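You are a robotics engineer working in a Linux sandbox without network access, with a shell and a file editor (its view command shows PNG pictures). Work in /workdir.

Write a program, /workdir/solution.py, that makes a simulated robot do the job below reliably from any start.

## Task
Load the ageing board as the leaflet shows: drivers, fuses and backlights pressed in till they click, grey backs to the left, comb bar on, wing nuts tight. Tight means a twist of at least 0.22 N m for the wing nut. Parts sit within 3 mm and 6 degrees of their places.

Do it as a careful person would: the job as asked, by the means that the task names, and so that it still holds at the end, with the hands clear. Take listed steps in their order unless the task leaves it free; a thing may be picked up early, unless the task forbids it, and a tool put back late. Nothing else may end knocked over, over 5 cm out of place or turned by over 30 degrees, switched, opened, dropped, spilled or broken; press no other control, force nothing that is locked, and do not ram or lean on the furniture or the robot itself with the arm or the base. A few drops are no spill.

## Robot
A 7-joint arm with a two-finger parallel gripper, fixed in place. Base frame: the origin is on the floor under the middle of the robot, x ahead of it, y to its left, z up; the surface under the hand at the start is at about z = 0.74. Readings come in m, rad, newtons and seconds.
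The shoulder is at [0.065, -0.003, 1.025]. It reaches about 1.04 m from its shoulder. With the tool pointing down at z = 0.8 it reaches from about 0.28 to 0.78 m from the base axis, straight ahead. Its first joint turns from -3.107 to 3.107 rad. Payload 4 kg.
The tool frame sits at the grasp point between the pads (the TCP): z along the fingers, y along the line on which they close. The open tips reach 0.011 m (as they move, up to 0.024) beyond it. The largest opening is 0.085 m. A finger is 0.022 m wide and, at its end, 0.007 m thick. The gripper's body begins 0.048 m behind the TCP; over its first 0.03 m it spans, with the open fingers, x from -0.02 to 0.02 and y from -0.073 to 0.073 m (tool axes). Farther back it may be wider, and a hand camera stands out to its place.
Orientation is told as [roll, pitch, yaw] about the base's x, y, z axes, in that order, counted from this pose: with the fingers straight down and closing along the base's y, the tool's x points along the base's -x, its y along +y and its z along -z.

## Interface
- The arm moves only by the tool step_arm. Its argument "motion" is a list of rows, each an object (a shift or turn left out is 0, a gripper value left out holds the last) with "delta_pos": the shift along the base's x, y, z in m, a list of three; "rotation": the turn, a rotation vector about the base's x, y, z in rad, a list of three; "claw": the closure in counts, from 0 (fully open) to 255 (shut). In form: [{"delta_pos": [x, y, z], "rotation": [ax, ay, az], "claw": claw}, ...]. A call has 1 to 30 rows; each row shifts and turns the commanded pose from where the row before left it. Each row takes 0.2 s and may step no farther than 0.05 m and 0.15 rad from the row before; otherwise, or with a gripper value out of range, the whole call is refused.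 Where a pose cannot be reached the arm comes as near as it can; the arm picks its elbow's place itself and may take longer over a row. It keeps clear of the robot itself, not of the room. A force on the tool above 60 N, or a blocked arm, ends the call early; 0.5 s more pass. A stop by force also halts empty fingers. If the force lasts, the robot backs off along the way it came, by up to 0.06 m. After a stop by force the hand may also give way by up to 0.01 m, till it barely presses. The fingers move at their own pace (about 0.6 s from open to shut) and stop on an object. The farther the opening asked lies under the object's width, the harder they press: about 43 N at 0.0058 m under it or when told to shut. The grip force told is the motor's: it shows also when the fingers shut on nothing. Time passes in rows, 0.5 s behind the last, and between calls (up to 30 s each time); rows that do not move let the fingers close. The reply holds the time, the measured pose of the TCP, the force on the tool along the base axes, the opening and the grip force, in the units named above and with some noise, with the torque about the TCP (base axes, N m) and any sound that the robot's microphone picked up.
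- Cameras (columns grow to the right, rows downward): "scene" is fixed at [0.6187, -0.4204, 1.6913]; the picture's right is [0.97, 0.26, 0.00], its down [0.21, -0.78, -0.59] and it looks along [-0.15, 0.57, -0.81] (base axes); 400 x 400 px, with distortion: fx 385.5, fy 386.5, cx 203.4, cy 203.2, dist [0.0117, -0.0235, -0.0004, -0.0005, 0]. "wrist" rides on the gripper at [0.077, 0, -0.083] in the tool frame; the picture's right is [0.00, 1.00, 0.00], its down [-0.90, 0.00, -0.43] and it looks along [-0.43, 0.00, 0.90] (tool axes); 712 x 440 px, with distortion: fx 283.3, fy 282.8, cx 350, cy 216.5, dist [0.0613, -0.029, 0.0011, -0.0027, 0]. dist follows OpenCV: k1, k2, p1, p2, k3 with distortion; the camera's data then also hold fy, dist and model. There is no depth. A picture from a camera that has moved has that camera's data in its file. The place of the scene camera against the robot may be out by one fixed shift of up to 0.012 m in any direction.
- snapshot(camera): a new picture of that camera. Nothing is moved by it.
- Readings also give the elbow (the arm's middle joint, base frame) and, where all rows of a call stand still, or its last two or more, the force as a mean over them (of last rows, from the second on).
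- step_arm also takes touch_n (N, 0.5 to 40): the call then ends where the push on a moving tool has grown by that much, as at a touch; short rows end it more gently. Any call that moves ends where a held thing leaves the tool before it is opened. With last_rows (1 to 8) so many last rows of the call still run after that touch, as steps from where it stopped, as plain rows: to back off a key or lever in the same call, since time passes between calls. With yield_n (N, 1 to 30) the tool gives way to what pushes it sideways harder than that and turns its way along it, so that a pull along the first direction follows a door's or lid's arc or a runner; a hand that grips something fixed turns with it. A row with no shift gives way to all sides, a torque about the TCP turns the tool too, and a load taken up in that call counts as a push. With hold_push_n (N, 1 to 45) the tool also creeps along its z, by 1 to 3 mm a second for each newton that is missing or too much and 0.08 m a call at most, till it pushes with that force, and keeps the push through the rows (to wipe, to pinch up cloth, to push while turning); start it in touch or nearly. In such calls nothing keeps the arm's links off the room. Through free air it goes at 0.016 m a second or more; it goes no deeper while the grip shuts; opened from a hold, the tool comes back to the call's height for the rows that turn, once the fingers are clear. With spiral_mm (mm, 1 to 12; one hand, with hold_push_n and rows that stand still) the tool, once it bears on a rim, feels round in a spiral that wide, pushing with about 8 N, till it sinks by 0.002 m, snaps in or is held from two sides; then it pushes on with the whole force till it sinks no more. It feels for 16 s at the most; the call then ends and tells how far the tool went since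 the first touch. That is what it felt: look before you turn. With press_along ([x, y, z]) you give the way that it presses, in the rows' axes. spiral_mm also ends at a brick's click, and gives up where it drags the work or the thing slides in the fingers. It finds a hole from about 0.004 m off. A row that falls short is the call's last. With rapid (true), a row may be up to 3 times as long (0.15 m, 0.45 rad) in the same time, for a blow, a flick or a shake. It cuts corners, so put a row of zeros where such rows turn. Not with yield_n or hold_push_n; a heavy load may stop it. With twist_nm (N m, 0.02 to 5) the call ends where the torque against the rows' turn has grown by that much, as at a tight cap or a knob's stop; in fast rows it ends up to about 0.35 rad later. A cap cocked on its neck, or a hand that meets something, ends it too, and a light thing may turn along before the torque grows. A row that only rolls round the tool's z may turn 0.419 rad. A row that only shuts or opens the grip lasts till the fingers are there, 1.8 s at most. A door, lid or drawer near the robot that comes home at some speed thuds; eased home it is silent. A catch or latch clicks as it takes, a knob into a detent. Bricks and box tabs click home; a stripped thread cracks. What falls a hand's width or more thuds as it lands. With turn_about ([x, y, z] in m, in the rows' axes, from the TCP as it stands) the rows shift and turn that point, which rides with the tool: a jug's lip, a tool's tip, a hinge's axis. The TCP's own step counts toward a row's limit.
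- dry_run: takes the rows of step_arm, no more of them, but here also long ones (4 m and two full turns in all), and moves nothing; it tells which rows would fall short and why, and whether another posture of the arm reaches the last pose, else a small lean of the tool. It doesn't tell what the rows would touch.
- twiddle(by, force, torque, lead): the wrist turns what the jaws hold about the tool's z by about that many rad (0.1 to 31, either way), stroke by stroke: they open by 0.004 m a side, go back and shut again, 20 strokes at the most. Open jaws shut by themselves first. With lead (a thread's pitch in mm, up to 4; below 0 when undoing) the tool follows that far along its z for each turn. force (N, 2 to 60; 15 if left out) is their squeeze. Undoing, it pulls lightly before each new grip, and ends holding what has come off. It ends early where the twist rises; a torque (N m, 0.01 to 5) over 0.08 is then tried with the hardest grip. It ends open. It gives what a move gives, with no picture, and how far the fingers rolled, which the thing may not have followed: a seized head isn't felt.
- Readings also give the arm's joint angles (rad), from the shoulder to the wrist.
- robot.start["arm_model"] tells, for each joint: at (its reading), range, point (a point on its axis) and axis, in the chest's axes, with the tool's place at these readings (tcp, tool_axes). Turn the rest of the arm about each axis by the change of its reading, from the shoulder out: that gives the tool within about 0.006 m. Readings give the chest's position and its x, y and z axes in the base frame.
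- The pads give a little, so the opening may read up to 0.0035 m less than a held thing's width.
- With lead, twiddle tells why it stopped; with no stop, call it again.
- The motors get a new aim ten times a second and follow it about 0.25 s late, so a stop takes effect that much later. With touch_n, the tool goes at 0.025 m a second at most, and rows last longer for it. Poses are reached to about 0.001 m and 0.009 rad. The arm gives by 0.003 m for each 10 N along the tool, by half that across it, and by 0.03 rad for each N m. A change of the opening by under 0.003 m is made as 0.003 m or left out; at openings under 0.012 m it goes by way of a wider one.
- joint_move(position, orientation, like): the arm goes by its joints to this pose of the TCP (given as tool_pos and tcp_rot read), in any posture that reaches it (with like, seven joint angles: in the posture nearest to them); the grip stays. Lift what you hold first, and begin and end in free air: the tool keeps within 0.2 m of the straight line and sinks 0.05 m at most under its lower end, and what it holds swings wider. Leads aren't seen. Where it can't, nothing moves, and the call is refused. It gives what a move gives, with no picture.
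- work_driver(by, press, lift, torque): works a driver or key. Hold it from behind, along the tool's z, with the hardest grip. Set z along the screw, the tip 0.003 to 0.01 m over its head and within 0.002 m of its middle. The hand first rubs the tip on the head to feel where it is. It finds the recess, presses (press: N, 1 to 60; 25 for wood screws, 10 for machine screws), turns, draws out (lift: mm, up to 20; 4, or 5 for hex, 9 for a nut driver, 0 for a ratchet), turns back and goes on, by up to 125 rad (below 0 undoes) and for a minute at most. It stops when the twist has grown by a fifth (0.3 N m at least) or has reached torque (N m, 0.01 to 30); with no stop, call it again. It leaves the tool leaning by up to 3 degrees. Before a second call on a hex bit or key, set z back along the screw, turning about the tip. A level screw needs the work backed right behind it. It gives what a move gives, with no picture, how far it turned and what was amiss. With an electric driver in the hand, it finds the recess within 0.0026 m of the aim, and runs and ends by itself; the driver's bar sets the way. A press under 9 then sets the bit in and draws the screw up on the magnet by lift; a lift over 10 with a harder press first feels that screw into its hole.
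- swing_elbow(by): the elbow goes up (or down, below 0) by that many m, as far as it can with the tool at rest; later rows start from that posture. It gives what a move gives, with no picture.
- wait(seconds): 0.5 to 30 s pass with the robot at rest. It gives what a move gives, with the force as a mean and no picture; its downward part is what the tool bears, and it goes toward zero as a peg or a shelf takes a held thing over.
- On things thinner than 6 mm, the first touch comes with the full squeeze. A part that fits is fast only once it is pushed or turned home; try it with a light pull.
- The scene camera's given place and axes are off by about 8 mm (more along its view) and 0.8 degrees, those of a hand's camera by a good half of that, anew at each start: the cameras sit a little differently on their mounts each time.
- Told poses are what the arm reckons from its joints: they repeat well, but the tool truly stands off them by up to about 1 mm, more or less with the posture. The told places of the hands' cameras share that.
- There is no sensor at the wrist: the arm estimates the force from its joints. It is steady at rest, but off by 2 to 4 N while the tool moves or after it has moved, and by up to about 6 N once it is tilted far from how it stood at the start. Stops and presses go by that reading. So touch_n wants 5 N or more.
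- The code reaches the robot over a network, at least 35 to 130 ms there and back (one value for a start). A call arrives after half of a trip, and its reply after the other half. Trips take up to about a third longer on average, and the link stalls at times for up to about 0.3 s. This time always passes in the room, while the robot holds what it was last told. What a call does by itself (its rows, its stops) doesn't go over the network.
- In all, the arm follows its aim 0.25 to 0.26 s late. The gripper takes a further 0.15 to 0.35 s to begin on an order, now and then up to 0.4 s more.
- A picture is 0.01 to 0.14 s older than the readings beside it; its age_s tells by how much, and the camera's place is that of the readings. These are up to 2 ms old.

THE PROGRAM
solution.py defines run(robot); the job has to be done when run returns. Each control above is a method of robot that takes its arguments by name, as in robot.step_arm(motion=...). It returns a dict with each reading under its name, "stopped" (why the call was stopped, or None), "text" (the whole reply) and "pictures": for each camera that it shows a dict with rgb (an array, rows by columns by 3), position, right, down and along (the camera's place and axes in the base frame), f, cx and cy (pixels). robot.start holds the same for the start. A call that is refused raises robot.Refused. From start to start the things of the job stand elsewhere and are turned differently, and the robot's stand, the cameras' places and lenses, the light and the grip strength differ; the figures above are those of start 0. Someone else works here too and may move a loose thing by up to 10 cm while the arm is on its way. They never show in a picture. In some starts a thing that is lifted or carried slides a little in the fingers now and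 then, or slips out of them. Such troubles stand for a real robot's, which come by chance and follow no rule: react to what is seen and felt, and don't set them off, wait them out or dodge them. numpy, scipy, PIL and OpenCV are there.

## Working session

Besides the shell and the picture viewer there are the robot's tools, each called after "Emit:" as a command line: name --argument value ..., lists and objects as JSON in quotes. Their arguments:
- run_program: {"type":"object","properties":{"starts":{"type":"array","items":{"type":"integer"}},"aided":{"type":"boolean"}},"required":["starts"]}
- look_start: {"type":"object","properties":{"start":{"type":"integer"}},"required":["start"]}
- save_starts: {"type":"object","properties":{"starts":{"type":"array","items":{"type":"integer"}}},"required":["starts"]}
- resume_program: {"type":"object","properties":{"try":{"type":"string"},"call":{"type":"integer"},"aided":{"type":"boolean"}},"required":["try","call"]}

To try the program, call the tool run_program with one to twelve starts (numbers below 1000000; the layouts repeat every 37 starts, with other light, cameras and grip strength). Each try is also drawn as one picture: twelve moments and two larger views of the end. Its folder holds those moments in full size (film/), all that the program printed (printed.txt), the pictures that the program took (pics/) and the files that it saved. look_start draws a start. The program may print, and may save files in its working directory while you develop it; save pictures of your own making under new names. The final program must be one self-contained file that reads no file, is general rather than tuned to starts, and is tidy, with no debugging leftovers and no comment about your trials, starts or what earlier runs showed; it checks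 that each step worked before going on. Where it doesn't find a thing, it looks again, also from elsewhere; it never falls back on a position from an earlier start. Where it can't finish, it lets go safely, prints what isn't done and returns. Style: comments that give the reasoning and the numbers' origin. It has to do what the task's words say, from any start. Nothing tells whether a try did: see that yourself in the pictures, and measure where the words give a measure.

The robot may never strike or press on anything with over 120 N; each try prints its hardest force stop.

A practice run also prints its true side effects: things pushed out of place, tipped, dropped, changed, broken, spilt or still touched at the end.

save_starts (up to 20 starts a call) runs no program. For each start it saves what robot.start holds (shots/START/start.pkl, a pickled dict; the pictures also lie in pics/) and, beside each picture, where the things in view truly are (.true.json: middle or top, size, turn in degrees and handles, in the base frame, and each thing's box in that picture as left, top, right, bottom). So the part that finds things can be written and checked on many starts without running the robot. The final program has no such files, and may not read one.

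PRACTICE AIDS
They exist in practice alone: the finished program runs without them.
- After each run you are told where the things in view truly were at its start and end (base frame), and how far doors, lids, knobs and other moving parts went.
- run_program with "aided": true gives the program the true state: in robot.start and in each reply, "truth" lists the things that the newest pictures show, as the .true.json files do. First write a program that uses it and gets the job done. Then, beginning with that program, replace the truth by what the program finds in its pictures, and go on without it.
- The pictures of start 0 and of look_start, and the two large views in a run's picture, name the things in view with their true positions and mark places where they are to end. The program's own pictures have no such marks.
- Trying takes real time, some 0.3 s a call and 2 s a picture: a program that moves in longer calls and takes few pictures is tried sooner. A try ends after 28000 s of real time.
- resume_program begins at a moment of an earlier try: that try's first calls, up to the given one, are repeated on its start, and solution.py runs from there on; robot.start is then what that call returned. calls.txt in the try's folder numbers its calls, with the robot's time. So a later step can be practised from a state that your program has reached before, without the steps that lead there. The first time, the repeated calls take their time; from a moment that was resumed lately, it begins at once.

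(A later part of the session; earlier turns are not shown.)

```bash
cd /workdir && cat src/30_arm.py src/40_things.py
```

```text
# ---------------------------------------------------------------- the arm

TOOL_DOWN = np.diag([-1.0, 1.0, -1.0])      # the tool's axes at roll = pitch = yaw = 0
DOWN = [0.0, 0.0, -1.0]
FULL_OPEN = 0.0853
WRIST = 0.31                                # from the TCP back to where the wrist bends (arm_model)
CAMERA = np.array([0.077, 0.0, -0.083])     # the hand camera's place in the tool frame


def tip_reach(width):
    """How far the finger tips stand beyond the TCP. The fingers swing on 57.5 mm links, which
    gives the stated 11 mm when open and 24 mm when shut."""
    return np.sqrt(0.0575 ** 2 - (width / 2 - 0.0056) ** 2) - 0.033


@functools.lru_cache(maxsize=256)
def hand_boxes(width):
    """The hand in the tool frame: pads, two steps for the slanting links behind each, the upper
    links; then the gripper's body, the wrist, the camera, and the arm's own camera housing."""
    y, tip = width / 2 / MM, tip_reach(width) / MM
    fingers = [box((-x, x), (s * (y + inner), s * (y + outer)), (back, front)) for s in (-1, 1)
               for x, inner, outer, back, front in ((11, 0, 7.5, tip - 38, tip), (13.5, 3, 16, tip - 26, tip - 16),
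                                                    (13.5, 3, 25, tip - 38, tip - 26), (20, 1, 34, -48, tip - 38))]
    return Boxes.around(*fingers, box((-20, 20), (-73, 73), (-78, -48)), box((-50, 50), (-50, 50), (-360, -76)),
                        box((40, 105), (-28, 28), (-112, -57)), box((40, 86), (-45, 45), (-190, -135)))


def hand_axes(side, lean=0.0):
    """Tool axes with the camera on the level side `side`; lean > 0 swings the fingers that way."""
    x = level(side)
    y = np.cross(-UP, x)
    return turn(y * lean) @ np.column_stack([x, y, -UP])


def rising(tool):
    """The steepest way up that slides along the pads' faces."""
    return unit(UP - tool.y[2] * tool.y)


def backed(tool, distance):
    return tool.shifted(distance * rising(tool))


def stance(pose):
    """The yaw and lean of hand_axes that come nearest to the pose, and the turn left over."""
    side = level(np.cross(pose.y, -UP))
    lean = np.arctan2(pose.z @ side, -pose.z[2])
    return bearing(side), lean, hand_axes(side, lean).T @ pose.R


def sweep(a, b, step=0.03, swing=0.12):
    """Poses on the way from a to b. The wrist goes round the base on an arc, and the hand yaws
    the way round that keeps its camera from passing the robot's side, where the last joint ends."""
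    ends = []
    for pose in (a, b):
        yaw, lean, rest = stance(pose)
        wrist = pose.p - WRIST * pose.z
        ends.append([span(wrist), bearing(wrist), pose.p[2], wrap(yaw - bearing(wrist)), lean,
                     *Rotation.from_matrix(rest).as_rotvec()])

    def poses(count):
        for radius, out, z, yaw, lean, *rest in np.linspace(*ends, count + 1):
            R = hand_axes(heading(out + yaw), lean) @ turn(rest)
            yield Pose([*(radius * heading(out) + WRIST * R[:, 2])[:2], z], R)

    trial = list(poses(10))
    pace = max(max(np.linalg.norm(q.p - p.p) / step, np.linalg.norm(turn_between(p.R, q.R)) / swing)
               for p, q in zip(trial, trial[1:]))
    return list(poses(int(10 * pace) + 1))


class Kinematics:
    """The arm's joint angles with the elbow at its highest, where the third joint is at 0."""

    def __init__(self, start):
        chest = Pose(start["chest position"], np.array(start["chest axes"]).T)
        first, shoulder, _, elbow, _, wrist, _ = chest(start["arm_model"]["point"])
        self.shoulder = np.append(first[:2], shoulder[2])
        self.upper, self.lower = np.linalg.norm(elbow - shoulder), np.linalg.norm(wrist - elbow)

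    def angles(self, p, R):
        """The seven angles for a tool pose, or for arrays of poses; NaN where the arm is too short."""
        x, y, z = np.moveaxis(p - WRIST * R[..., 2] - self.shoulder, -1, 0)
        bend = (x * x + y * y + z * z - self.upper ** 2 - self.lower ** 2) / (2 * self.upper * self.lower)
        q1, q4 = np.arctan2(y, x), np.arccos(np.where(np.abs(bend) < 1, bend, np.nan))
        q2 = np.arctan2(np.hypot(x, y), z) - np.arctan2(self.lower * np.sin(q4), self.upper + self.lower * np.cos(q4))
        # The last three joints are the Euler angles of the tool in a frame whose z is the forearm.
        forearm = Rotation.from_euler("ZY", np.nan_to_num(np.stack([q1, q2 + q4], -1))).as_matrix()
        M = forearm.swapaxes(-1, -2) @ R
        return np.stack([q1, q2, 0 * q1, q4, -np.arctan2(M[..., 1, 2], M[..., 0, 2]),
                         np.arccos(np.clip(M[..., 2, 2], -1, 1)), np.arctan2(M[..., 2, 1], M[..., 2, 0])], -1)

    def strain(self, p, R):
        """Grows as the joints near their ends, and is infinite at them. A nearly straight elbow cannot
        follow small corrections, and a nearly straight wrist may flip over."""
        q = self.angles(p, R)[..., 3:]
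        outside = np.abs(q - [1.475, 0, 1.1, 0]) - [0.775, 1.6, 0.6, 2.4]       # of the ranges that are easy
        strain = 0.05 * (q[..., 1] ** 2 + q[..., 3] ** 2) + np.maximum(outside, 0) @ [2, 2, 3, 2]
        return np.where((outside < [0.2, 0.5, 0.25, 0.5]).all(-1), strain, np.inf)

    def forearm(self, tool):
        """A box round the arm from the elbow to the wrist."""
        q = self.angles(tool.p, tool.R)
        frame = Pose(tool.p - WRIST * tool.z, turn(UP * q[0]) @ turn(EY * (q[1] + q[3])))
        return Boxes.around(box((-50, 50), (-50, 50), (-self.lower / MM, 0))).at(frame)


class Arm:
    """Moves by poses instead of rows, and keeps the last readings and the sounds heard.

    The arm follows its commanded pose with a dead band of 1 mm and 0.009 rad. Rows are counted
    from that commanded pose, so it is tracked here as `aim`; counting from the measured pose
    would add the dead band twice.
    """

    STILL = {"delta_pos": [0.0, 0.0, 0.0]}
    GIVE = 0.46 * MM        # how far the aim lies past the tool for each newton of a downward push

    def __init__(self, robot):
        self.robot, self.reply = robot, robot.start
        self.kinematics = Kinematics(robot.start)
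        self.aim, self.sounds = self.pose, ""

    @property
    def pose(self):
        return Pose(self.reply["tool_pos"],
                    Rotation.from_euler("xyz", self.reply["tcp_rot"]).as_matrix() @ TOOL_DOWN)

    @property
    def width(self):
        return self.reply["width"]

    @property
    def force(self):
        return np.array(self.reply.get("mean force", self.reply["contact_force"]))

    @property
    def joints(self):
        return np.array(self.reply["joint angles"])

    def call(self, name, **arguments):
        try:
            self.reply = getattr(self.robot, name)(**arguments)
        except self.robot.Refused as refusal:
            raise Trouble(f"{name} was refused: {refusal}") from None
        self.sounds += str(self.reply.get("heard", ""))
        return self.reply["stopped"]

    def rows(self, rows, **options):
        """Runs rows in as many calls as they need. Returns why it stopped early, or None."""
        for k in range(0, len(rows), 30):
            for row in rows[k:k + 30]:
                self.aim = self.aim.nudged(row.get("delta_pos", [0.0] * 3) + row.get("rotation", [0.0] * 3))
            stopped = self.call("step_arm", motion=rows[k:k + 30], **options)
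            if "out of reach" in self.reply["text"]:
                self.aim = self.pose
                raise Trouble("the arm does not reach")
            if stopped:
                return stopped
        return None

    def path(self, poses, step=0.048, swing=0.148):
        """Rows from the commanded pose through the given poses in straight lines."""
        rows, last = [], self.aim
        for pose in poses:
            shift, rotation = pose.p - last.p, turn_between(last.R, pose.R)
            n = int(max(np.linalg.norm(shift) / step, np.linalg.norm(rotation) / swing)) + 1
            rows += [{"delta_pos": (shift / n).tolist(), "rotation": (rotation / n).tolist()}] * n
            last = pose
        return rows

    def move(self, *poses, step=0.048, opening=None):
        """A move through free air."""
        rows = self.path(poses, step) + [self.STILL] * 3       # the arm takes a second to settle
        if opening is not None:
            rows[0] = dict(rows[0], claw=self.claw(opening))
        stopped = self.rows(rows)
        off = np.concatenate([self.pose.p - self.aim.p, turn_between(self.aim.R, self.pose.R)])
        if stopped:
            self.aim = self.pose
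            raise Trouble(f"a move was stopped: {stopped}")
        # Beyond the dead band the commanded pose is not where it was thought to be.
        if np.linalg.norm(off[:3]) > 2.5 * MM or np.linalg.norm(off[3:]) > 0.025:
            self.aim = self.pose
        else:
            self.aim = self.aim.nudged(0.2 * off)

    def lower(self, z, touch, way=UP):
        """Goes down along the line `way` to the height z, or till it meets `touch` newtons. Returns by
        how much it stayed above z."""
        def level_with(height):
            return self.aim.shifted(way * (height - self.aim.p[2]) / way[2])

        if self.rows(self.path([level_with(z)], 4 * MM), touch_n=touch):
            self.aim = level_with(self.pose.p[2])
        return self.pose.p[2] - z

    def press(self, force, rows=(STILL,) * 5, **options):
        """Pushes straight down through the rows. Returns why it stopped early, or None.
        A spiral leaves the aim where the tool is."""
        stopped = self.rows(list(rows), hold_push_n=force, press_along=DOWN, **options)
        base = self.pose if options else self.aim
        self.aim = base.raised(self.pose.p[2] - self.GIVE * self.force[2] - base.p[2])
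        return stopped

    @staticmethod
    def roll_rows(angle, pace):
        n = int(abs(angle) / pace) + 1
        return [{"rotation": [0.0, 0.0, angle / n]}] * n

    def roll(self, angle, pace=0.14, **options):
        """Turns about the upright by `pace` rad a row. Returns why it stopped early, or None."""
        stopped = self.rows(self.roll_rows(angle, pace), **options)
        if stopped:
            self.aim = self.pose
        return stopped

    def ease_off(self):
        """Takes the push away without pulling. Up to 4 N may be the reading's own error."""
        for _ in range(3):
            if self.force[2] > 4:
                self.rows(self.path([self.aim.raised(self.GIVE * (self.force[2] - 2))], 6 * MM) + [self.STILL] * 2)

    def raise_elbow(self):
        """Rows let the elbow drift sideways, and in the end the wrist's joints run out of travel."""
        if abs(self.joints[2]) > 0.45 and self.joints[1] > 0.2:
            self.call("swing_elbow", by=0.3)

    @property
    def twisted(self):
        """Whether the wrist has flipped over, which turns its first and last joints by half a turn."""
        return np.abs(self.joints - self.kinematics.angles(self.aim.p, self.aim.R))[4:].max() > 2

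    def joint_move(self, pose, like):
        angles = Rotation.from_matrix(pose.R @ TOOL_DOWN).as_euler("xyz")
        self.call("joint_move", position=pose.p.tolist(), orientation=angles.tolist(), like=list(map(float, like)))
        self.aim = self.pose

    @staticmethod
    def claw(opening):
        return int(np.clip(round((FULL_OPEN - opening) * 3000), 0, 255))    # 3 counts to the mm

    def grip(self, opening):
        self.rows([{"claw": self.claw(opening)}, self.STILL])


# ---------------------------------------------------------------- the things of the job
# All sizes are in mm, measured in the hand camera's pictures by fitting these same models.
# A fixture's frame lies in the middle of its top, with x to the right and y away from the robot.

COLOURS = ("white", "green", "orange")      # the leaflet's order
ZONES = (-78, 0, 78)
CARD_SOCKETS = [x + dx for x in ZONES for dx in (-26, 0, 26)]
STUDS = (-140, 140)
BOARD_HEIGHT, PLATE_HEIGHT = 21.5, 4        # of the tops over the table
SOCKET_HEIGHT, STUD_HEIGHT = 10, 106
PITCH = 1.25 * MM                           # of the studs' M8 thread


def centred(x, y, half_x, half_y, zs):
    return box((x - half_x, x + half_x), (y - half_y, y + half_y), zs)


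class Fixture:
    """A thing that stays put: its model, the box it stands on, and the boxes of what stands on that."""

    def __init__(self, marks, base, fittings):
        self.model, self.base, self.fittings = Model(marks), Boxes.around(base), Boxes.around(*fittings)


SOCKETS = ([centred(x - 17, -37, 11.3, 3.15, (0, SOCKET_HEIGHT)) for x in ZONES]
           + [centred(x + 19, -37, 10.5, 2.85, (0, SOCKET_HEIGHT)) for x in ZONES]
           + [centred(x, 23, 4.1, 13.3, (0, SOCKET_HEIGHT)) for x in CARD_SOCKETS])
STRIPES = [centred(x, -9.1, 37, 3.1, (-0.02, 0)) for x in ZONES]
PRINT = centred(0, 0, 150, 60, (-0.02, 0))
BOARD = Fixture([(s, DARK) for s in SOCKETS] + [(PRINT, GREENER)]
                + [(centred(x, -5, 37.25, 50.9, (-0.02, 0)), LINE) for x in ZONES],
                centred(0, 0, 159, 65, (-BOARD_HEIGHT, 0)),
                SOCKETS + [rod(x, 18, (0, STUD_HEIGHT), 4) for x in STUDS]
                + [centred(x, 0, 10, 40, (-BOARD_HEIGHT, -15)) for x in (-166, 166)])      # its feet

PLATE_TOP, RACK_TOP = centred(0, 0, 87.85, 107.3, (-PLATE_HEIGHT, 0)), centred(0, 0, 97.8, 111.8, (-PLATE_HEIGHT, 0))
FUSE_SEATS = [flat_pose(mm(x, -31.6, 3)) for x in (-55, 0, 55)]
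TUBE_SEATS = [flat_pose(mm(x, 74.4, 0)) for x in (-40, 40)]
CARD_SEATS = [flat_pose(mm(x, y, 0), 90 * DEG) for x in (65, 0, -65) for y in (-75, 0, 75)]
PLATE = Fixture([(PLATE_TOP, REDDER)], PLATE_TOP,
                [centred(x, y, 11.8, 3.7, (0, 10)) for x in (-55, 0, 55) for y in (18, -30.6)]
                + [rod(x, -77.5, (0, 5), 3.5) for x in (-40, 40)]                           # pegs
                + [rod(x, y, (0, 2), 4) for x in (-80, 80) for y in (-99, 99)])             # screws
RACK = Fixture([(RACK_TOP, REDDER)], RACK_TOP,
               [seat(centred(0, 0, 22.7, 5.2, (0, 24.5))) for seat in CARD_SEATS]
               + [rod(x, y, (0, 2), 4) for x in (-90, 90) for y in (-104, 104)])

# The leaflet is an A3 panel that leans back by 30 degrees on a flat foot. Its frame lies on the
# table under the middle of its lower edge.
PANEL = Boxes.around(box((-211, 211), (0, 300), (-6, 0))).at(Pose(mm(0, 0, 5), turn(EX * 60 * DEG)))
LEAFLET = Model([(PANEL.corners()[0], PALER)])
LEAFLET_BOXES = PANEL + Boxes.around(box((-211, 211), (0, 200), (0, 6)))


def skin(solids, count):
    """Points spread evenly over the surfaces of convex solids, and the normals there."""
    hulls = [ConvexHull(solid) for solid in solids]
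    faces = np.vstack([hull.points[hull.simplices] for hull in hulls])
    areas = np.cumsum(np.linalg.norm(np.cross(faces[:, 1] - faces[:, 0], faces[:, 2] - faces[:, 0]), axis=1))
    k = np.searchsorted(areas, (np.arange(count) + 0.5) / count * areas[-1])
    shares = np.random.default_rng(0).dirichlet((1, 1, 1), count)
    return np.einsum("nk,nki->ni", shares, faces[k]), np.vstack([hull.equations[:, :3] for hull in hulls])[k]


class Kind:
    """A kind of part. Its frame has the origin under its foot, z up as it is fitted, x its long way.

    body, blade: convex solids. The body has the part's colour; the blade, if any, goes into a socket.
    grips: (axis to close along, width, point to hold, how far the pads may reach past that point).
    spare_grips: more of them, good only for moving the part about.
    rests: the turns from upright (rotation vectors in degrees) in which it can lie on a flat top.
    twins: the number of turns about z that leave it the same.
    slant: how far from its z the hand may point when it is fitted, in degrees.
    play: how far it can lean in its holder, in degrees.
    """

    def __init__(self, name, body, blade, grips, rests, twins, slant, play=0, spare_grips=()):
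        self.name, self.slant, self.play, solids = name, slant * DEG, play, body + blade
        self.clicks, (self.skin, self.normals), self.shell = bool(blade), skin(body, 240), skin(body, 6000)[0]
        self.model, self.boxes = Model([(s, ANY) for s in solids]), Boxes.around(*solids)
        self.corners = np.vstack(solids)
        self.middle = (self.corners.min(0) + self.corners.max(0)) / 2
        self.radius = np.linalg.norm(self.corners - self.middle, axis=1).max()
        self.grips, self.spare_grips = ([(axis, width * MM, mm(*point), bite * MM) for axis, width, point, bite in some]
                                        for some in (grips, spare_grips))
        self.rests = [turn(np.multiply(r, DEG)) for r in rests]
        self.lies = self.rests + [np.eye(3)] * ((0, 0, 0) not in rests)       # a holder keeps it upright
        self.twins = [flat_pose((0, 0, 0), a) for a in np.arange(twins) * 2 * np.pi / twins]

    def resting(self, R, point):
        """The pose with axes R that has its middle over `point` and its lowest corner level with it."""
        return pose_with(R, self.middle, point - UP * ((self.corners - self.middle) @ R[2]).min())

    def lying(self, point, yaw):
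        """The part at rest over the point, in each way that it can lie and at each turn from `yaw` on."""
        step = 90 if self.radius > 0.03 else 20       # a long part's direction is plain to see
        return [self.resting(turn(UP * (yaw + more * DEG)) @ R, point) for R in self.lies
                for more in range(0, 360 // len(self.twins) if abs(R[2, 2]) > 0.99 else 360, step)]


WING = [(8.1, 2.4), (12.15, 3.3), (18.8, 13.1), (17.6, 20.2), (12.3, 20.2), (6.9, 11.65)]
DRIVER = Kind("driver", [centred(0, 0, 11.8, 6.75, (8.1, 29.8))], [centred(0, 0, 8, 0.6, (0, 8.1))],
              [(EX, 24, (0, 0, 20), 9), (EY, 14, (0, 0, 20), 9), (UP, 30, (0, 0, 15), 6)],
              [(90, 0, 0), (0, 90, 0), (180, 0, 0)], twins=2, slant=60, spare_grips=[(UP, 21.7, (0, 0, 19), 3)])
FUSE = Kind("fuse", [centred(0, 0, 9.5, 2.5, (7, 20))], [centred(0, 0, 7.3, 0.4, (0, 7))],
            [(EY, 5, (0, 0, 15.5), 5.5), (EX, 19, (0, 0, 14.5), 4)],
            [(90, 0, 0), (0, 90, 0), (180, 0, 0)], twins=2, slant=60, play=8, spare_grips=[(UP, 20, (0, 0, 10), 3)])
# A backlight's grey back is on its +y side; its tab is 5 mm off the middle, so it has no twin.
CARD = Kind("backlight", [centred(0, 0, 19, 1.5, (8, 85))], [centred(5, 0, 10, 0.6, (0, 8))],
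            [(EY, 3, (5, 0, 76), 7), (EX, 38, (0, 0, 76), 8)],
            [(90, 0, 0), (-90, 0, 0)], twins=1, slant=75, play=2,
            spare_grips=[(EX, 38, (0, 0, z), 7) for z in (46, 17)]
            + [(EY, 3, (x, 0, z), 5) for x in (-13, 13) for z in (76, 46, 17)])
TUBE = Kind("spacer tube", [rod(0, 0, (0, 82), 9)], [], [(EX, 18, (0, 0, 72), 8)],
            [(0, 0, 0), (90, 0, 0)], twins=12, slant=75, spare_grips=[(EX, 18, (0, 0, z), 7) for z in (41, 10)])
BAR = Kind("comb bar", [centred(0, 0, 153, 12, (0, 14))], [], [(EY, 24, (0, 0, 10.5), 3.5)],
           [(0, 0, 0)], twins=2, slant=25)
NUT = Kind("wing nut", [rod(0, 0, (0, 10.4), 8)] + [mm(*[(s * x, y, z) for x, z in WING for y in (-2, 2)])
                                                     for s in (-1, 1)], [],
           [(EX, 37.6, (0, 0, 13.5), 8)],
           [(0, 0, 0), (90, 0, 0), (121.4, 0, 0), (180, 0, 0)], twins=2, slant=3, spare_grips=[(EY, 16, (0, 0, 5), 4)])


class Part:
    """One part. Its pose is None while its place is not known, and while it is in the hand."""

    def __init__(self, kind, colour, pose=None):
        self.kind, self.colour, self.pose = kind, colour, pose
        self.likely = None          # the pose to look for it in first
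        self.fitted = False
        self.measured = False       # in depth, by several pictures; else its holder gave the pose

    def doubt(self, likely):
        """The part has to be looked for before it is handled again."""
        self.pose, self.likely = None, likely

    @property
    def colours(self):
        return {self.colour, "white"} if self.kind is CARD else {self.colour}      # grey counts as white

    @property
    def middle(self):
        return self.pose(self.kind.middle)


class Slot:
    """A place on the board: the pose of the part that is home there, and the height (mm) of the
    socket or stud at which the part's foot first meets it."""

    def __init__(self, name, kind, colour, place, mouth, yaw=0.0):
        self.name, self.kind, self.colour = name, kind, colour
        self.pose, self.depth = flat_pose(mm(*place), yaw), (mouth - place[2]) * MM


def leaflet_steps(zone_colours):
    """The slots in the leaflet's order. In each zone the driver is on the left and the fuse on the
    right; a backlight turned by 90 degrees has its grey back to the left."""
    zones = [(colour, ZONES[zone_colours.index(colour)]) for colour in COLOURS]
    ends = list(zip(("left", "right"), STUDS))
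    return ([Slot(f"{c} driver", DRIVER, c, (x - 17, -38, 2), SOCKET_HEIGHT) for c, x in zones]
            + [Slot(f"fuse of the {c} zone", FUSE, "purple", (x + 19, -38, 3), SOCKET_HEIGHT) for c, x in zones]
            + [Slot(f"{c} backlight {k + 1}", CARD, c, (x + 26 * (k - 1), 18, 2), SOCKET_HEIGHT, 90 * DEG)
               for c, x in zones for k in range(3)]
            + [Slot(f"{end} spacer tube", TUBE, "white", (x, 18, 0), STUD_HEIGHT) for end, x in ends]
            + [Slot("comb bar", BAR, "blue", (0, 18, 82), STUD_HEIGHT)]
            + [Slot(f"{end} wing nut", NUT, "white", (x, 18, 96), STUD_HEIGHT) for end, x in ends])
```

```bash
cd /workdir && cat src/50_bench.py
```

```text
# ---------------------------------------------------------------- what is where

# Colours after balancing a picture so that the table top shows as TABLE_COLOUR.
TABLE_COLOUR, BROWN, PRINT_GREEN = np.array([[46, 100, 88], [128, 104, 82], [50, 118, 72]], float)
PAINTS = {"white": (1, 1, 1), "green": (0.48, 1, 0.48), "orange": (1, 0.6, 0.16),
          "purple": (0.62, 0.36, 1), "blue": (0.25, 0.45, 1)}


def colour_scores(rgb):
    """How near each colour is in hue to each of PAINTS, as cosines."""
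    rgb = np.asarray(rgb) / (np.linalg.norm(rgb, axis=-1, keepdims=True) + 1e-6)
    return rgb @ np.array([unit(paint) for paint in PAINTS.values()]).T


def lamp_colour(rgb):
    return COLOURS[colour_scores(rgb)[:3].argmax()]


def colour_at(views, points, screens=Boxes.around()):
    """The median colour of some points over the views that show them; black if none does."""
    seen = []
    for view in views:
        px = view.pixels(points)
        shown = view.sees(px) & ~blocked(view.pose.p, points, (view.hand + screens).planes())
        seen.extend(view.sample(px[None], view.rgb)[0][shown])
    return np.median(seen, axis=0) if seen else np.zeros(3)


def disc(diameter):
    return cv2.getStructuringElement(cv2.MORPH_ELLIPSE, (int(diameter) | 1,) * 2)


def grid(frame, half_x, half_y, cell):
    """A table of points on the frame's level plane."""
    x, y = np.meshgrid(np.arange(-half_x, half_x, cell), np.arange(-half_y, half_y, cell))
    return frame(np.dstack([x, y, 0 * x]))


def coverage(views, points, test):
    """For each point the share of the views showing it in which its colour passes the test."""
    passed, shown = np.zeros((2, *points.shape[:2]), np.float32)
    for view in views:
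        clear = view.filled.copy()
        view.paint(clear, view.hand.corners(), 0)
        px = view.pixels(points)
        clear = view.sample(px, clear, cv2.INTER_NEAREST)
        passed += clear * test(*view.sample(px, view.rgb).transpose(2, 0, 1))
        shown += clear
    return passed / np.maximum(shown, 1)


def find_patch(cover, points, inside, outside, yaws):
    """Slides and turns a stencil over the map, for the most cover inside and the least outside.

    inside and outside are lists of solids seen from above. Returns the stencil's pose and the
    mean cover inside less that outside.
    """
    step, best = points[0, 1] - points[0, 0], (-1.0, None)
    cell, size = np.linalg.norm(step), np.abs(np.vstack(outside)).max() * 1.42
    x, y = np.meshgrid(*[np.arange(-int(size / cell), int(size / cell) + 1) * cell] * 2)
    spots = np.column_stack([x.ravel(), y.ravel(), 0 * x.ravel()])
    for yaw in yaws:
        inner, outer = (Boxes.around(*solids).grown(UP).at(flat_pose((0, 0, 0), yaw - bearing(step))).holds(spots)
                        for solids in (inside, outside))
        outer &= ~inner
        stencil = (inner / inner.sum() - outer / outer.sum()).reshape(x.shape).astype(np.float32)
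        _, score, _, (col, row) = cv2.minMaxLoc(cv2.filter2D(cover, -1, stencil, borderType=cv2.BORDER_CONSTANT))
        if score > best[0]:
            best = score, flat_pose(points[row, col], yaw)
    return best[1], best[0]


def with_rim(solid):
    """A solid's corners pushed 20 mm outwards."""
    return solid + np.sign(solid) * 20 * MM


class Bench:
    """The places of the fixtures and the parts, and the specks: small cells in which something
    lies that has not been recognised yet."""

    CELL = 2 * MM
    STRANGE = 26        # grey levels; a bare top's grain and mottling stay under this

    def __init__(self):
        self.table = 0.74       # the task's figure, until the board has been measured
        self.board = self.plate = self.rack = self.leaflet = None
        self.parts, self.zone_colours = [], ()
        self.specks, self.speck_colours = np.zeros((0, 3)), np.zeros(0, int)
        self.rim = None         # the table's edge, as rows (normal, offset)

    # Finding the fixtures.

    def find_board(self, views):
        """The print is greener than the table and has less blue in it."""
        points = grid(flat_pose([*views[0].pose.p[:2], self.table + BOARD_HEIGHT * MM]), 0.8, 0.8, 5 * MM)
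        cover = coverage(views, points, lambda r, g, b: (g > 1.2 * r) & (b < 0.76 * g))
        guess, score = find_patch(cover, points, [PRINT], [with_rim(PRINT)], np.arange(0, 180, 3) * DEG)
        if score < 0.35:
            return False
        fits = [fit_pose(views, BOARD.model, guess @ flat_pose((0, 0, 0), yaw), (10, 10, 4), (0.3, 0.3, 3),
                         (8, 6, 4, 3, 2)) for yaw in (0, np.pi)]
        self.board, share = max(fits, key=lambda f: f[1])
        return share > 0.4

    def find_surroundings(self, views):
        """The table's edge, the two brown plates and the leaflet, which stand about square to the board."""
        points = grid(flat_pose([*self.board.p[:2], self.table], bearing(self.board.x)), 0.8, 0.5, 4 * MM)
        teal = coverage(views, points, lambda r, g, b: (g > 1.3 * r) & (b > 0.7 * g) & (g > 30)) > 0.7
        _, patches = cv2.connectedComponents(cv2.morphologyEx(teal.astype(np.uint8), cv2.MORPH_OPEN, disc(5)))
        self.rim = ConvexHull(points[patches == np.bincount(patches[patches > 0]).argmax(), :2]).equations
        inland = self.inland(points) > 0.01
        yaws = bearing(self.board.x) + np.arange(-24, 25, 3) * DEG
        brown = inland * coverage(views, points, lambda r, g, b: (r > 1.08 * g) & (g > 1.05 * b))
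        purple = coverage(views, points + 15 * MM * UP, lambda r, g, b: (b > 1.5 * g) & (r > 1.2 * g))
        plates = []
        for _ in range(2):
            pose, score = find_patch(brown, points, [PLATE_TOP], [with_rim(PLATE_TOP)], yaws)
            if score < 0.3:
                return False
            near = span(points - pose.p) < 0.16
            brown[near] = 0
            plates.append((purple[near].sum(), pose))
        (_, self.rack), (_, self.plate) = sorted(plates, key=lambda p: p[0])       # the fuses are on the plate
        pale = inland * coverage(views, points, lambda r, g, b: (r > 0.8 * g) & (b > 0.8 * g))
        self.leaflet, score = find_patch(pale, points, [box((-211, 211), (0, 60), (0, 1))],
                                         [box((-241, 241), (-30, 30), (0, 1))], yaws)
        return score > 0.3 and self.fit_surroundings(views, (16, 12, 8, 5, 3))

    def fit_surroundings(self, views, reaches):
        shares = []
        for name, model, z in (("plate", PLATE.model, PLATE_HEIGHT), ("rack", RACK.model, PLATE_HEIGHT),
                               ("leaflet", LEAFLET, 0)):
            guess = getattr(self, name)
            pose, share = fit_pose(views, model, guess.raised(self.table + z * MM - guess.p[2]),
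                                   (15, 15, 0.5), (0.05, 0.05, 4), reaches, spacing=6)
            setattr(self, name, pose)
            shares.append(share)
        return min(shares) > 0.1

    def calibrate(self, views, height_error):
        """Fits the board's pose together with the true seat of the camera on the hand, which is
        some 5 mm and half a degree from the told one. Returns that correction."""
        def place(x, k):
            # Moving the camera comes to the same as moving the board the other way.
            return views[k].pose @ (views[k].told @ Pose().nudged(x[:6])).inv() @ self.board.nudged(x[6:])

        sigma = [*mm(6, 6, 6), 0.01, 0.01, 0.01, *mm(10, 10, height_error), 0.002, 0.002, 0.03]
        x, share = fit(views, BOARD.model, place, sigma, (12, 10, 8, 6, 4, 3, 2, 2), spacing=6)
        if share < 0.5:
            raise Trouble("the board does not look the same from all sides")
        self.board, mount = self.board.nudged(x[6:]), Pose().nudged(x[:6])
        self.table = self.board.p[2] - BOARD_HEIGHT * MM
        for view in views:
            view.pose = view.told @ mount
        return mount

    def take_stock(self, views):
        """Reads the zones' colours, and lists the parts. Those in holders are placed by their holders."""
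        stripes = [colour_scores(colour_at(views, self.board(mm(*[(x + d, -9.1, 0) for d in (-20, 0, 20)]))))
                   for x in ZONES]
        order = max(itertools.permutations(range(3)), key=lambda o: sum(s[k] for s, k in zip(stripes, o)))
        self.zone_colours = [COLOURS[k] for k in order]
        self.parts = [Part(FUSE, "purple", self.plate @ pose) for pose in FUSE_SEATS]
        self.parts += [Part(TUBE, "white", self.plate @ pose) for pose in TUBE_SEATS]
        cards = [Part(CARD, None, self.rack @ pose) for pose in CARD_SEATS]
        screens = Boxes.join(CARD.boxes.at(card.pose) for card in cards)
        for card in cards:
            # The front is more colourful than the grey back, or, if it is white, half as bright again.
            faces = [colour_at(views, card.pose(mm(*[(x, y, 70) for x in (-8, 0, 8)])), screens) for y in (-2, 2)]
            front = np.argmax([face.max() + np.ptp(face) for face in faces])
            card.colour, card.pose = lamp_colour(faces[front]), card.pose @ flat_pose((0, 0, 0), front * np.pi)
        self.parts += cards + [Part(BAR, "blue")] + [Part(DRIVER, colour) for colour in COLOURS[::-1]]
        self.parts += [Part(NUT, "white") for _ in STUDS]

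    # The room that things take up.

    def inland(self, points):
        """How far inside the table's edge each point lies."""
        return -(points[..., :2] @ self.rim[:, :2].T + self.rim[:, 2]).max(-1)

    def tops(self):
        """The boxes that parts can lie on."""
        return Boxes.join([PLATE.base.at(self.plate), RACK.base.at(self.rack), BOARD.base.at(self.board)])

    def height_under(self, points):
        """The height of the table, plate or board under each point."""
        heights, tops = np.full(len(points), self.table), self.tops()
        for k, pose in enumerate((self.plate, self.rack, self.board)):
            heights[tops[[k]].grown(UP).holds(points)] = pose.p[2]
        return heights

    def under(self, point):
        return np.append(point[:2], self.height_under(point[None]))

    def laid_flat(self, kind, pose):
        """The pose with the part flat on the top under it, if it is within 6 degrees and 4 mm of that."""
        face = np.rint(pose.R[2] * 0.503)       # the part's axis that is within 6 degrees of upright
        if face.any() and (face[2] < 1 or not kind.clicks):
            flat = kind.resting(turn(turn_onto(pose.R @ face, UP)) @ pose.R, self.under(pose(kind.middle)))
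            if np.linalg.norm(flat(kind.middle) - pose(kind.middle)) < 4 * MM:
                return flat
        return None

    def known(self, but=None):
        """The boxes of everything recognised that stands on the tops, but for one part."""
        return Boxes.join([BOARD.fittings.at(self.board), PLATE.fittings.at(self.plate), RACK.fittings.at(self.rack),
                           LEAFLET_BOXES.at(self.leaflet)]
                          + [p.kind.boxes.at(p.pose) for p in self.parts if p is not but and p.pose])

    def obstacles(self, but=None, margin=1.5 * MM):
        """What the hand must keep out of. A speck counts as 16 mm high, like a lying nut."""
        ground = Boxes.around(box((-2000, 2000), (-2000, 2000), (-50, 0))).at(flat_pose(UP * self.table))
        if self.leaflet is None:
            return ground.grown(UP * 0.28)      # until the leaflet is found, it may be anywhere
        low = self.specks[self.specks[:, 2] < self.table + 0.01]        # those on the board are mostly glare
        specks = Boxes(low + 8 * MM * UP, np.tile(np.eye(3), (len(low), 1, 1)), np.tile(mm(1, 1, 8), (len(low), 1)))
        return (ground + self.tops()).grown(0.3 * MM) + (self.known(but) + specks).grown(margin)

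    # Finding loose things.

    def strangeness(self, view, px, covers):
        """For a table of pixels: how far the view's colour there is from that of the bare top in any
        light (NaN where `covers` are in the way), that colour, and whether the top is the board's print."""
        top = view.filled.copy()
        view.paint(top, self.tops().corners()[:2], 2, rim=4)
        view.paint(top, self.tops().corners()[2:], 0)
        view.paint(top, [self.board(PRINT)], 3)
        view.paint(top, (covers + view.hand).corners(), 0)
        top = view.sample(px, top * view.filled, cv2.INTER_NEAREST)
        rgb = view.sample(px, view.rgb)
        off = [np.linalg.norm(rgb - np.clip(rgb @ bare / (bare @ bare), 0, 1.35)[..., None] * bare, axis=2)
               for bare in (TABLE_COLOUR, BROWN, PRINT_GREEN)]       # shadows darken without limit
        # An edge of a brown plate shows a mixture of the two colours.
        return np.choose(top, [np.nan, *off, np.abs(rgb @ unit(np.cross(TABLE_COLOUR, BROWN)))]), rgb, top == 3

    def evidence(self, view, part):
        """A picture of the evidence for the part: 1 where its colour shows and no known thing accounts for
        that, -1 where a bare top shows, and in between where the part could be behind something."""
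        image, px = np.full(view.shape, -1, np.float32), np.dstack(np.indices(view.shape)[::-1])
        view.paint(image, self.known().corners(), -0.3, rim=-0.3)
        for colour in sorted(part.colours, key="white".__ne__):
            covers = [p.kind.boxes.at(p.pose) for p in self.parts if p.pose and colour in p.colours]
            covers += [Boxes.around(s).at(self.board) for s, c in zip(STRIPES, self.zone_colours) if c == colour]
            covers += [BOARD.fittings[len(SOCKETS):].at(self.board)] * (colour == "white")
            off, rgb, _ = self.strangeness(view, px, Boxes.join(covers + [LEAFLET_BOXES.at(self.leaflet)]))
            image[np.isnan(off) & (image < 0)] = 0
            # Glare turns a colour towards white, so each colour but white is given a lead.
            scores = colour_scores(rgb) + 0.03 * (np.array(list(PAINTS)) == colour) * (colour != "white")
            image[(off > self.STRANGE) & (scores.argmax(-1) == list(PAINTS).index(colour))] = 1
        return cv2.GaussianBlur(image, (0, 0), 1)

    def support(self, views, images, part, pose):
        """The mean evidence on the part's body in this pose, over what the views would show of it.
        It is -1 for a pose that is sunk into a top or hangs in the air."""
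        kind, known, corners = part.kind, self.known(but=part), pose(part.kind.corners)
        clearance = (corners[:, 2] - self.table).min()
        if (clearance < -3.5 * MM or self.tops().grown(-3.5 * MM).holds(corners).any()
                or clearance > 3 * MM and not kind.boxes.at(pose).grown(3 * MM).meets(known + self.tops())):
            return -1.0
        known, points, total, count = known[span(known.p - pose.p) < 0.25], pose(kind.skin), 0.0, 1.0
        for view, image in zip(views, images):
            px = view.pixels(points)
            weights = np.maximum(kind.normals @ pose.R.T @ unit(view.pose.p - pose.p), 0) * view.sees(px)
            weights *= ~blocked(view.pose.p, points, (view.hand + known).planes())
            total, count = total + weights @ view.sample(px[None], image)[0], count + weights.sum()
        return total / count

    def tumbled(self, views, images, part, point):
        """Poses at any tilt, best first, in which the part's body covers the most evidence in all views.
        Each starts in a spot near the point that shows the part's colour from all sides, and climbs
        from there by random steps."""
        kind, chance = part.kind, np.random.default_rng(0)
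        spots = (grid(flat_pose([*point[:2], self.table]), 0.11, 0.11, 3 * MM).reshape(-1, 1, 3)
                 + np.arange(0, 0.12, 3 * MM)[:, None] * UP)
        odds = np.mean([view.sample(view.pixels(spots), image) for view, image in zip(views, images)], axis=0)
        odds *= (odds > 0.5) & (self.inland(spots) > 0) & (spots[..., 2] >= self.height_under(spots[:, 0])[:, None])
        if np.count_nonzero(odds) < 4:
            return []

        def covered(p, R):
            points, normals = p[:, None] + (kind.skin - kind.middle) @ R.swapaxes(1, 2), kind.normals @ R.swapaxes(1, 2)
            return sum((np.maximum(normals @ unit(view.pose.p - point), 0)
                        * view.sample(view.pixels(points), image)).sum(1) for view, image in zip(views, images))

        p = chance.choice(spots.reshape(-1, 3), 240, p=(odds ** 6).ravel() / (odds ** 6).sum())
        R = Rotation.from_quat(chance.normal(size=(len(p), 4))).as_matrix()
        score = covered(p, R)
        for scale in np.geomspace(1, 0.05, 200):
            step = scale * chance.normal(size=(len(p), 6)) * chance.random((len(p), 1))
            q, S = p + 0.4 * kind.radius * step[:, :3], Rotation.from_rotvec(step[:, 3:]).as_matrix() @ R
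            new = covered(q, S)
            gain = new > score
            p[gain], R[gain], score[gain] = q[gain], S[gain], new[gain]
        return [pose_with(R[k], kind.middle, p[k]) for k in np.argsort(-score)]

    def map_specks(self, views, frame, half_x, half_y):
        """Renews the specks in a rectangle. Glare wanders from view to view and things do not,
        so a cell holds something only if it looks strange in over two thirds of the views of it."""
        points = grid(frame, half_x, half_y, self.CELL)
        points[..., 2] = self.height_under(points.reshape(-1, 3)).reshape(points.shape[:2])
        covers = self.known() + Boxes.around(*STRIPES).at(self.board)
        off, rgb, on_print = map(np.array, zip(*(self.strangeness(view, view.pixels(points + 7 * MM * UP), covers)
                                                 for view in views)))
        off[on_print != (points[..., 2] > self.table + 15 * MM)] = np.nan
        count = (~np.isnan(off)).sum(0)
        seen = (count >= 2) & (self.inland(points) > 25 * MM)
        pick = np.argsort(off, axis=0)[(count // 3,) + tuple(np.indices(count.shape))]       # NaN sorts last
        off = np.where(seen, np.take_along_axis(off, pick[None], 0)[0], 0).astype(np.float32)
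        # What glare is left is wider than any part.
        strange = cv2.morphologyEx(off, cv2.MORPH_TOPHAT, disc(48 * MM / self.CELL)) > self.STRANGE
        rows, cols = (2 * k for k in np.nonzero(strange[::2, ::2]))
        cells = np.rint((frame.inv()(self.specks)[:, :2] + [half_x, half_y]) / self.CELL).astype(int)
        within = ((cells >= 0) & (cells < seen.shape[::-1])).all(1)
        self.keep_specks(~(within & seen[cells[:, 1] * within, cells[:, 0] * within]))
        self.specks = np.vstack([self.specks, points[rows, cols]])
        self.speck_colours = np.append(self.speck_colours, colour_scores(rgb[pick[rows, cols], rows, cols]).argmax(1))

    def keep_specks(self, which):
        self.specks, self.speck_colours = self.specks[which], self.speck_colours[which]

    def enter(self, part, pose):
        """Notes where a part is. The specks on it and in a 7 mm fringe of blur are explained by it."""
        part.pose, part.measured = pose, True
        self.keep_specks(~part.kind.boxes.at(pose).grown(7 * MM).holds(self.specks + 7 * MM * UP))

    def heaps(self, part):
        """Groups of specks that have the part's colour and are no wider than it, the fullest first."""
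        left = self.specks[np.isin(self.speck_colours, [list(PAINTS).index(c) for c in part.colours])]
        heaps = []
        while len(left):
            near = span(left[:, None] - left) < part.kind.radius + 3 * MM
            middle = left[near[near.sum(1).argmax()]].mean(0)
            taken = span(left - middle) < part.kind.radius + 5 * MM
            heaps.append(left[taken])
            left = left[~taken]
        return [heap for heap in heaps if len(heap) >= 3]

    def empty_holders(self, part):
        """The poses in which the part could stand in a holder."""
        poses = {FUSE: [self.plate @ pose for pose in FUSE_SEATS],
                 CARD: [self.rack @ pose @ Pose(R=turn(UP * yaw)) for pose in CARD_SEATS for yaw in (0, np.pi)]}
        others = Boxes.join(p.kind.boxes.at(p.pose) for p in self.parts if p.pose and p is not part)
        return [pose for pose in poses.get(part.kind, ()) if not part.kind.boxes.at(pose).meets(others)]

    def free_spots(self, part):
        """Four places on the bare table with the most room round them, near the part and where
        the arm moves most freely, 0.58 m from its base."""
        points = grid(flat_pose(UP * self.table), 0.8, 0.8, 0.02).reshape(-1, 3)
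        points = points[(np.abs(span(points) - 0.58) < 0.18) & (self.inland(points) > part.kind.radius + 0.03)]
        things = (self.known(part) + self.tops())
        room = np.linalg.norm(np.maximum(np.abs(np.einsum("nij,mni->mnj", things.R, points[:, None] - things.p))
                                         - things.half, 0), axis=2).min(1)
        room = np.minimum(room, span(points[:, None] - self.specks).min(1, initial=1)) - part.kind.radius
        worth = np.minimum(room, 0.07) - 0.15 * np.abs(span(points) - 0.58) - 0.04 * span(points - part.middle)
        spots = []
        for k in np.argsort(-worth):
            if room[k] > 0.015 and len(spots) < 4 and all(span(points[k] - spot) > 0.08 for spot in spots):
                spots.append(points[k])
        return spots
```

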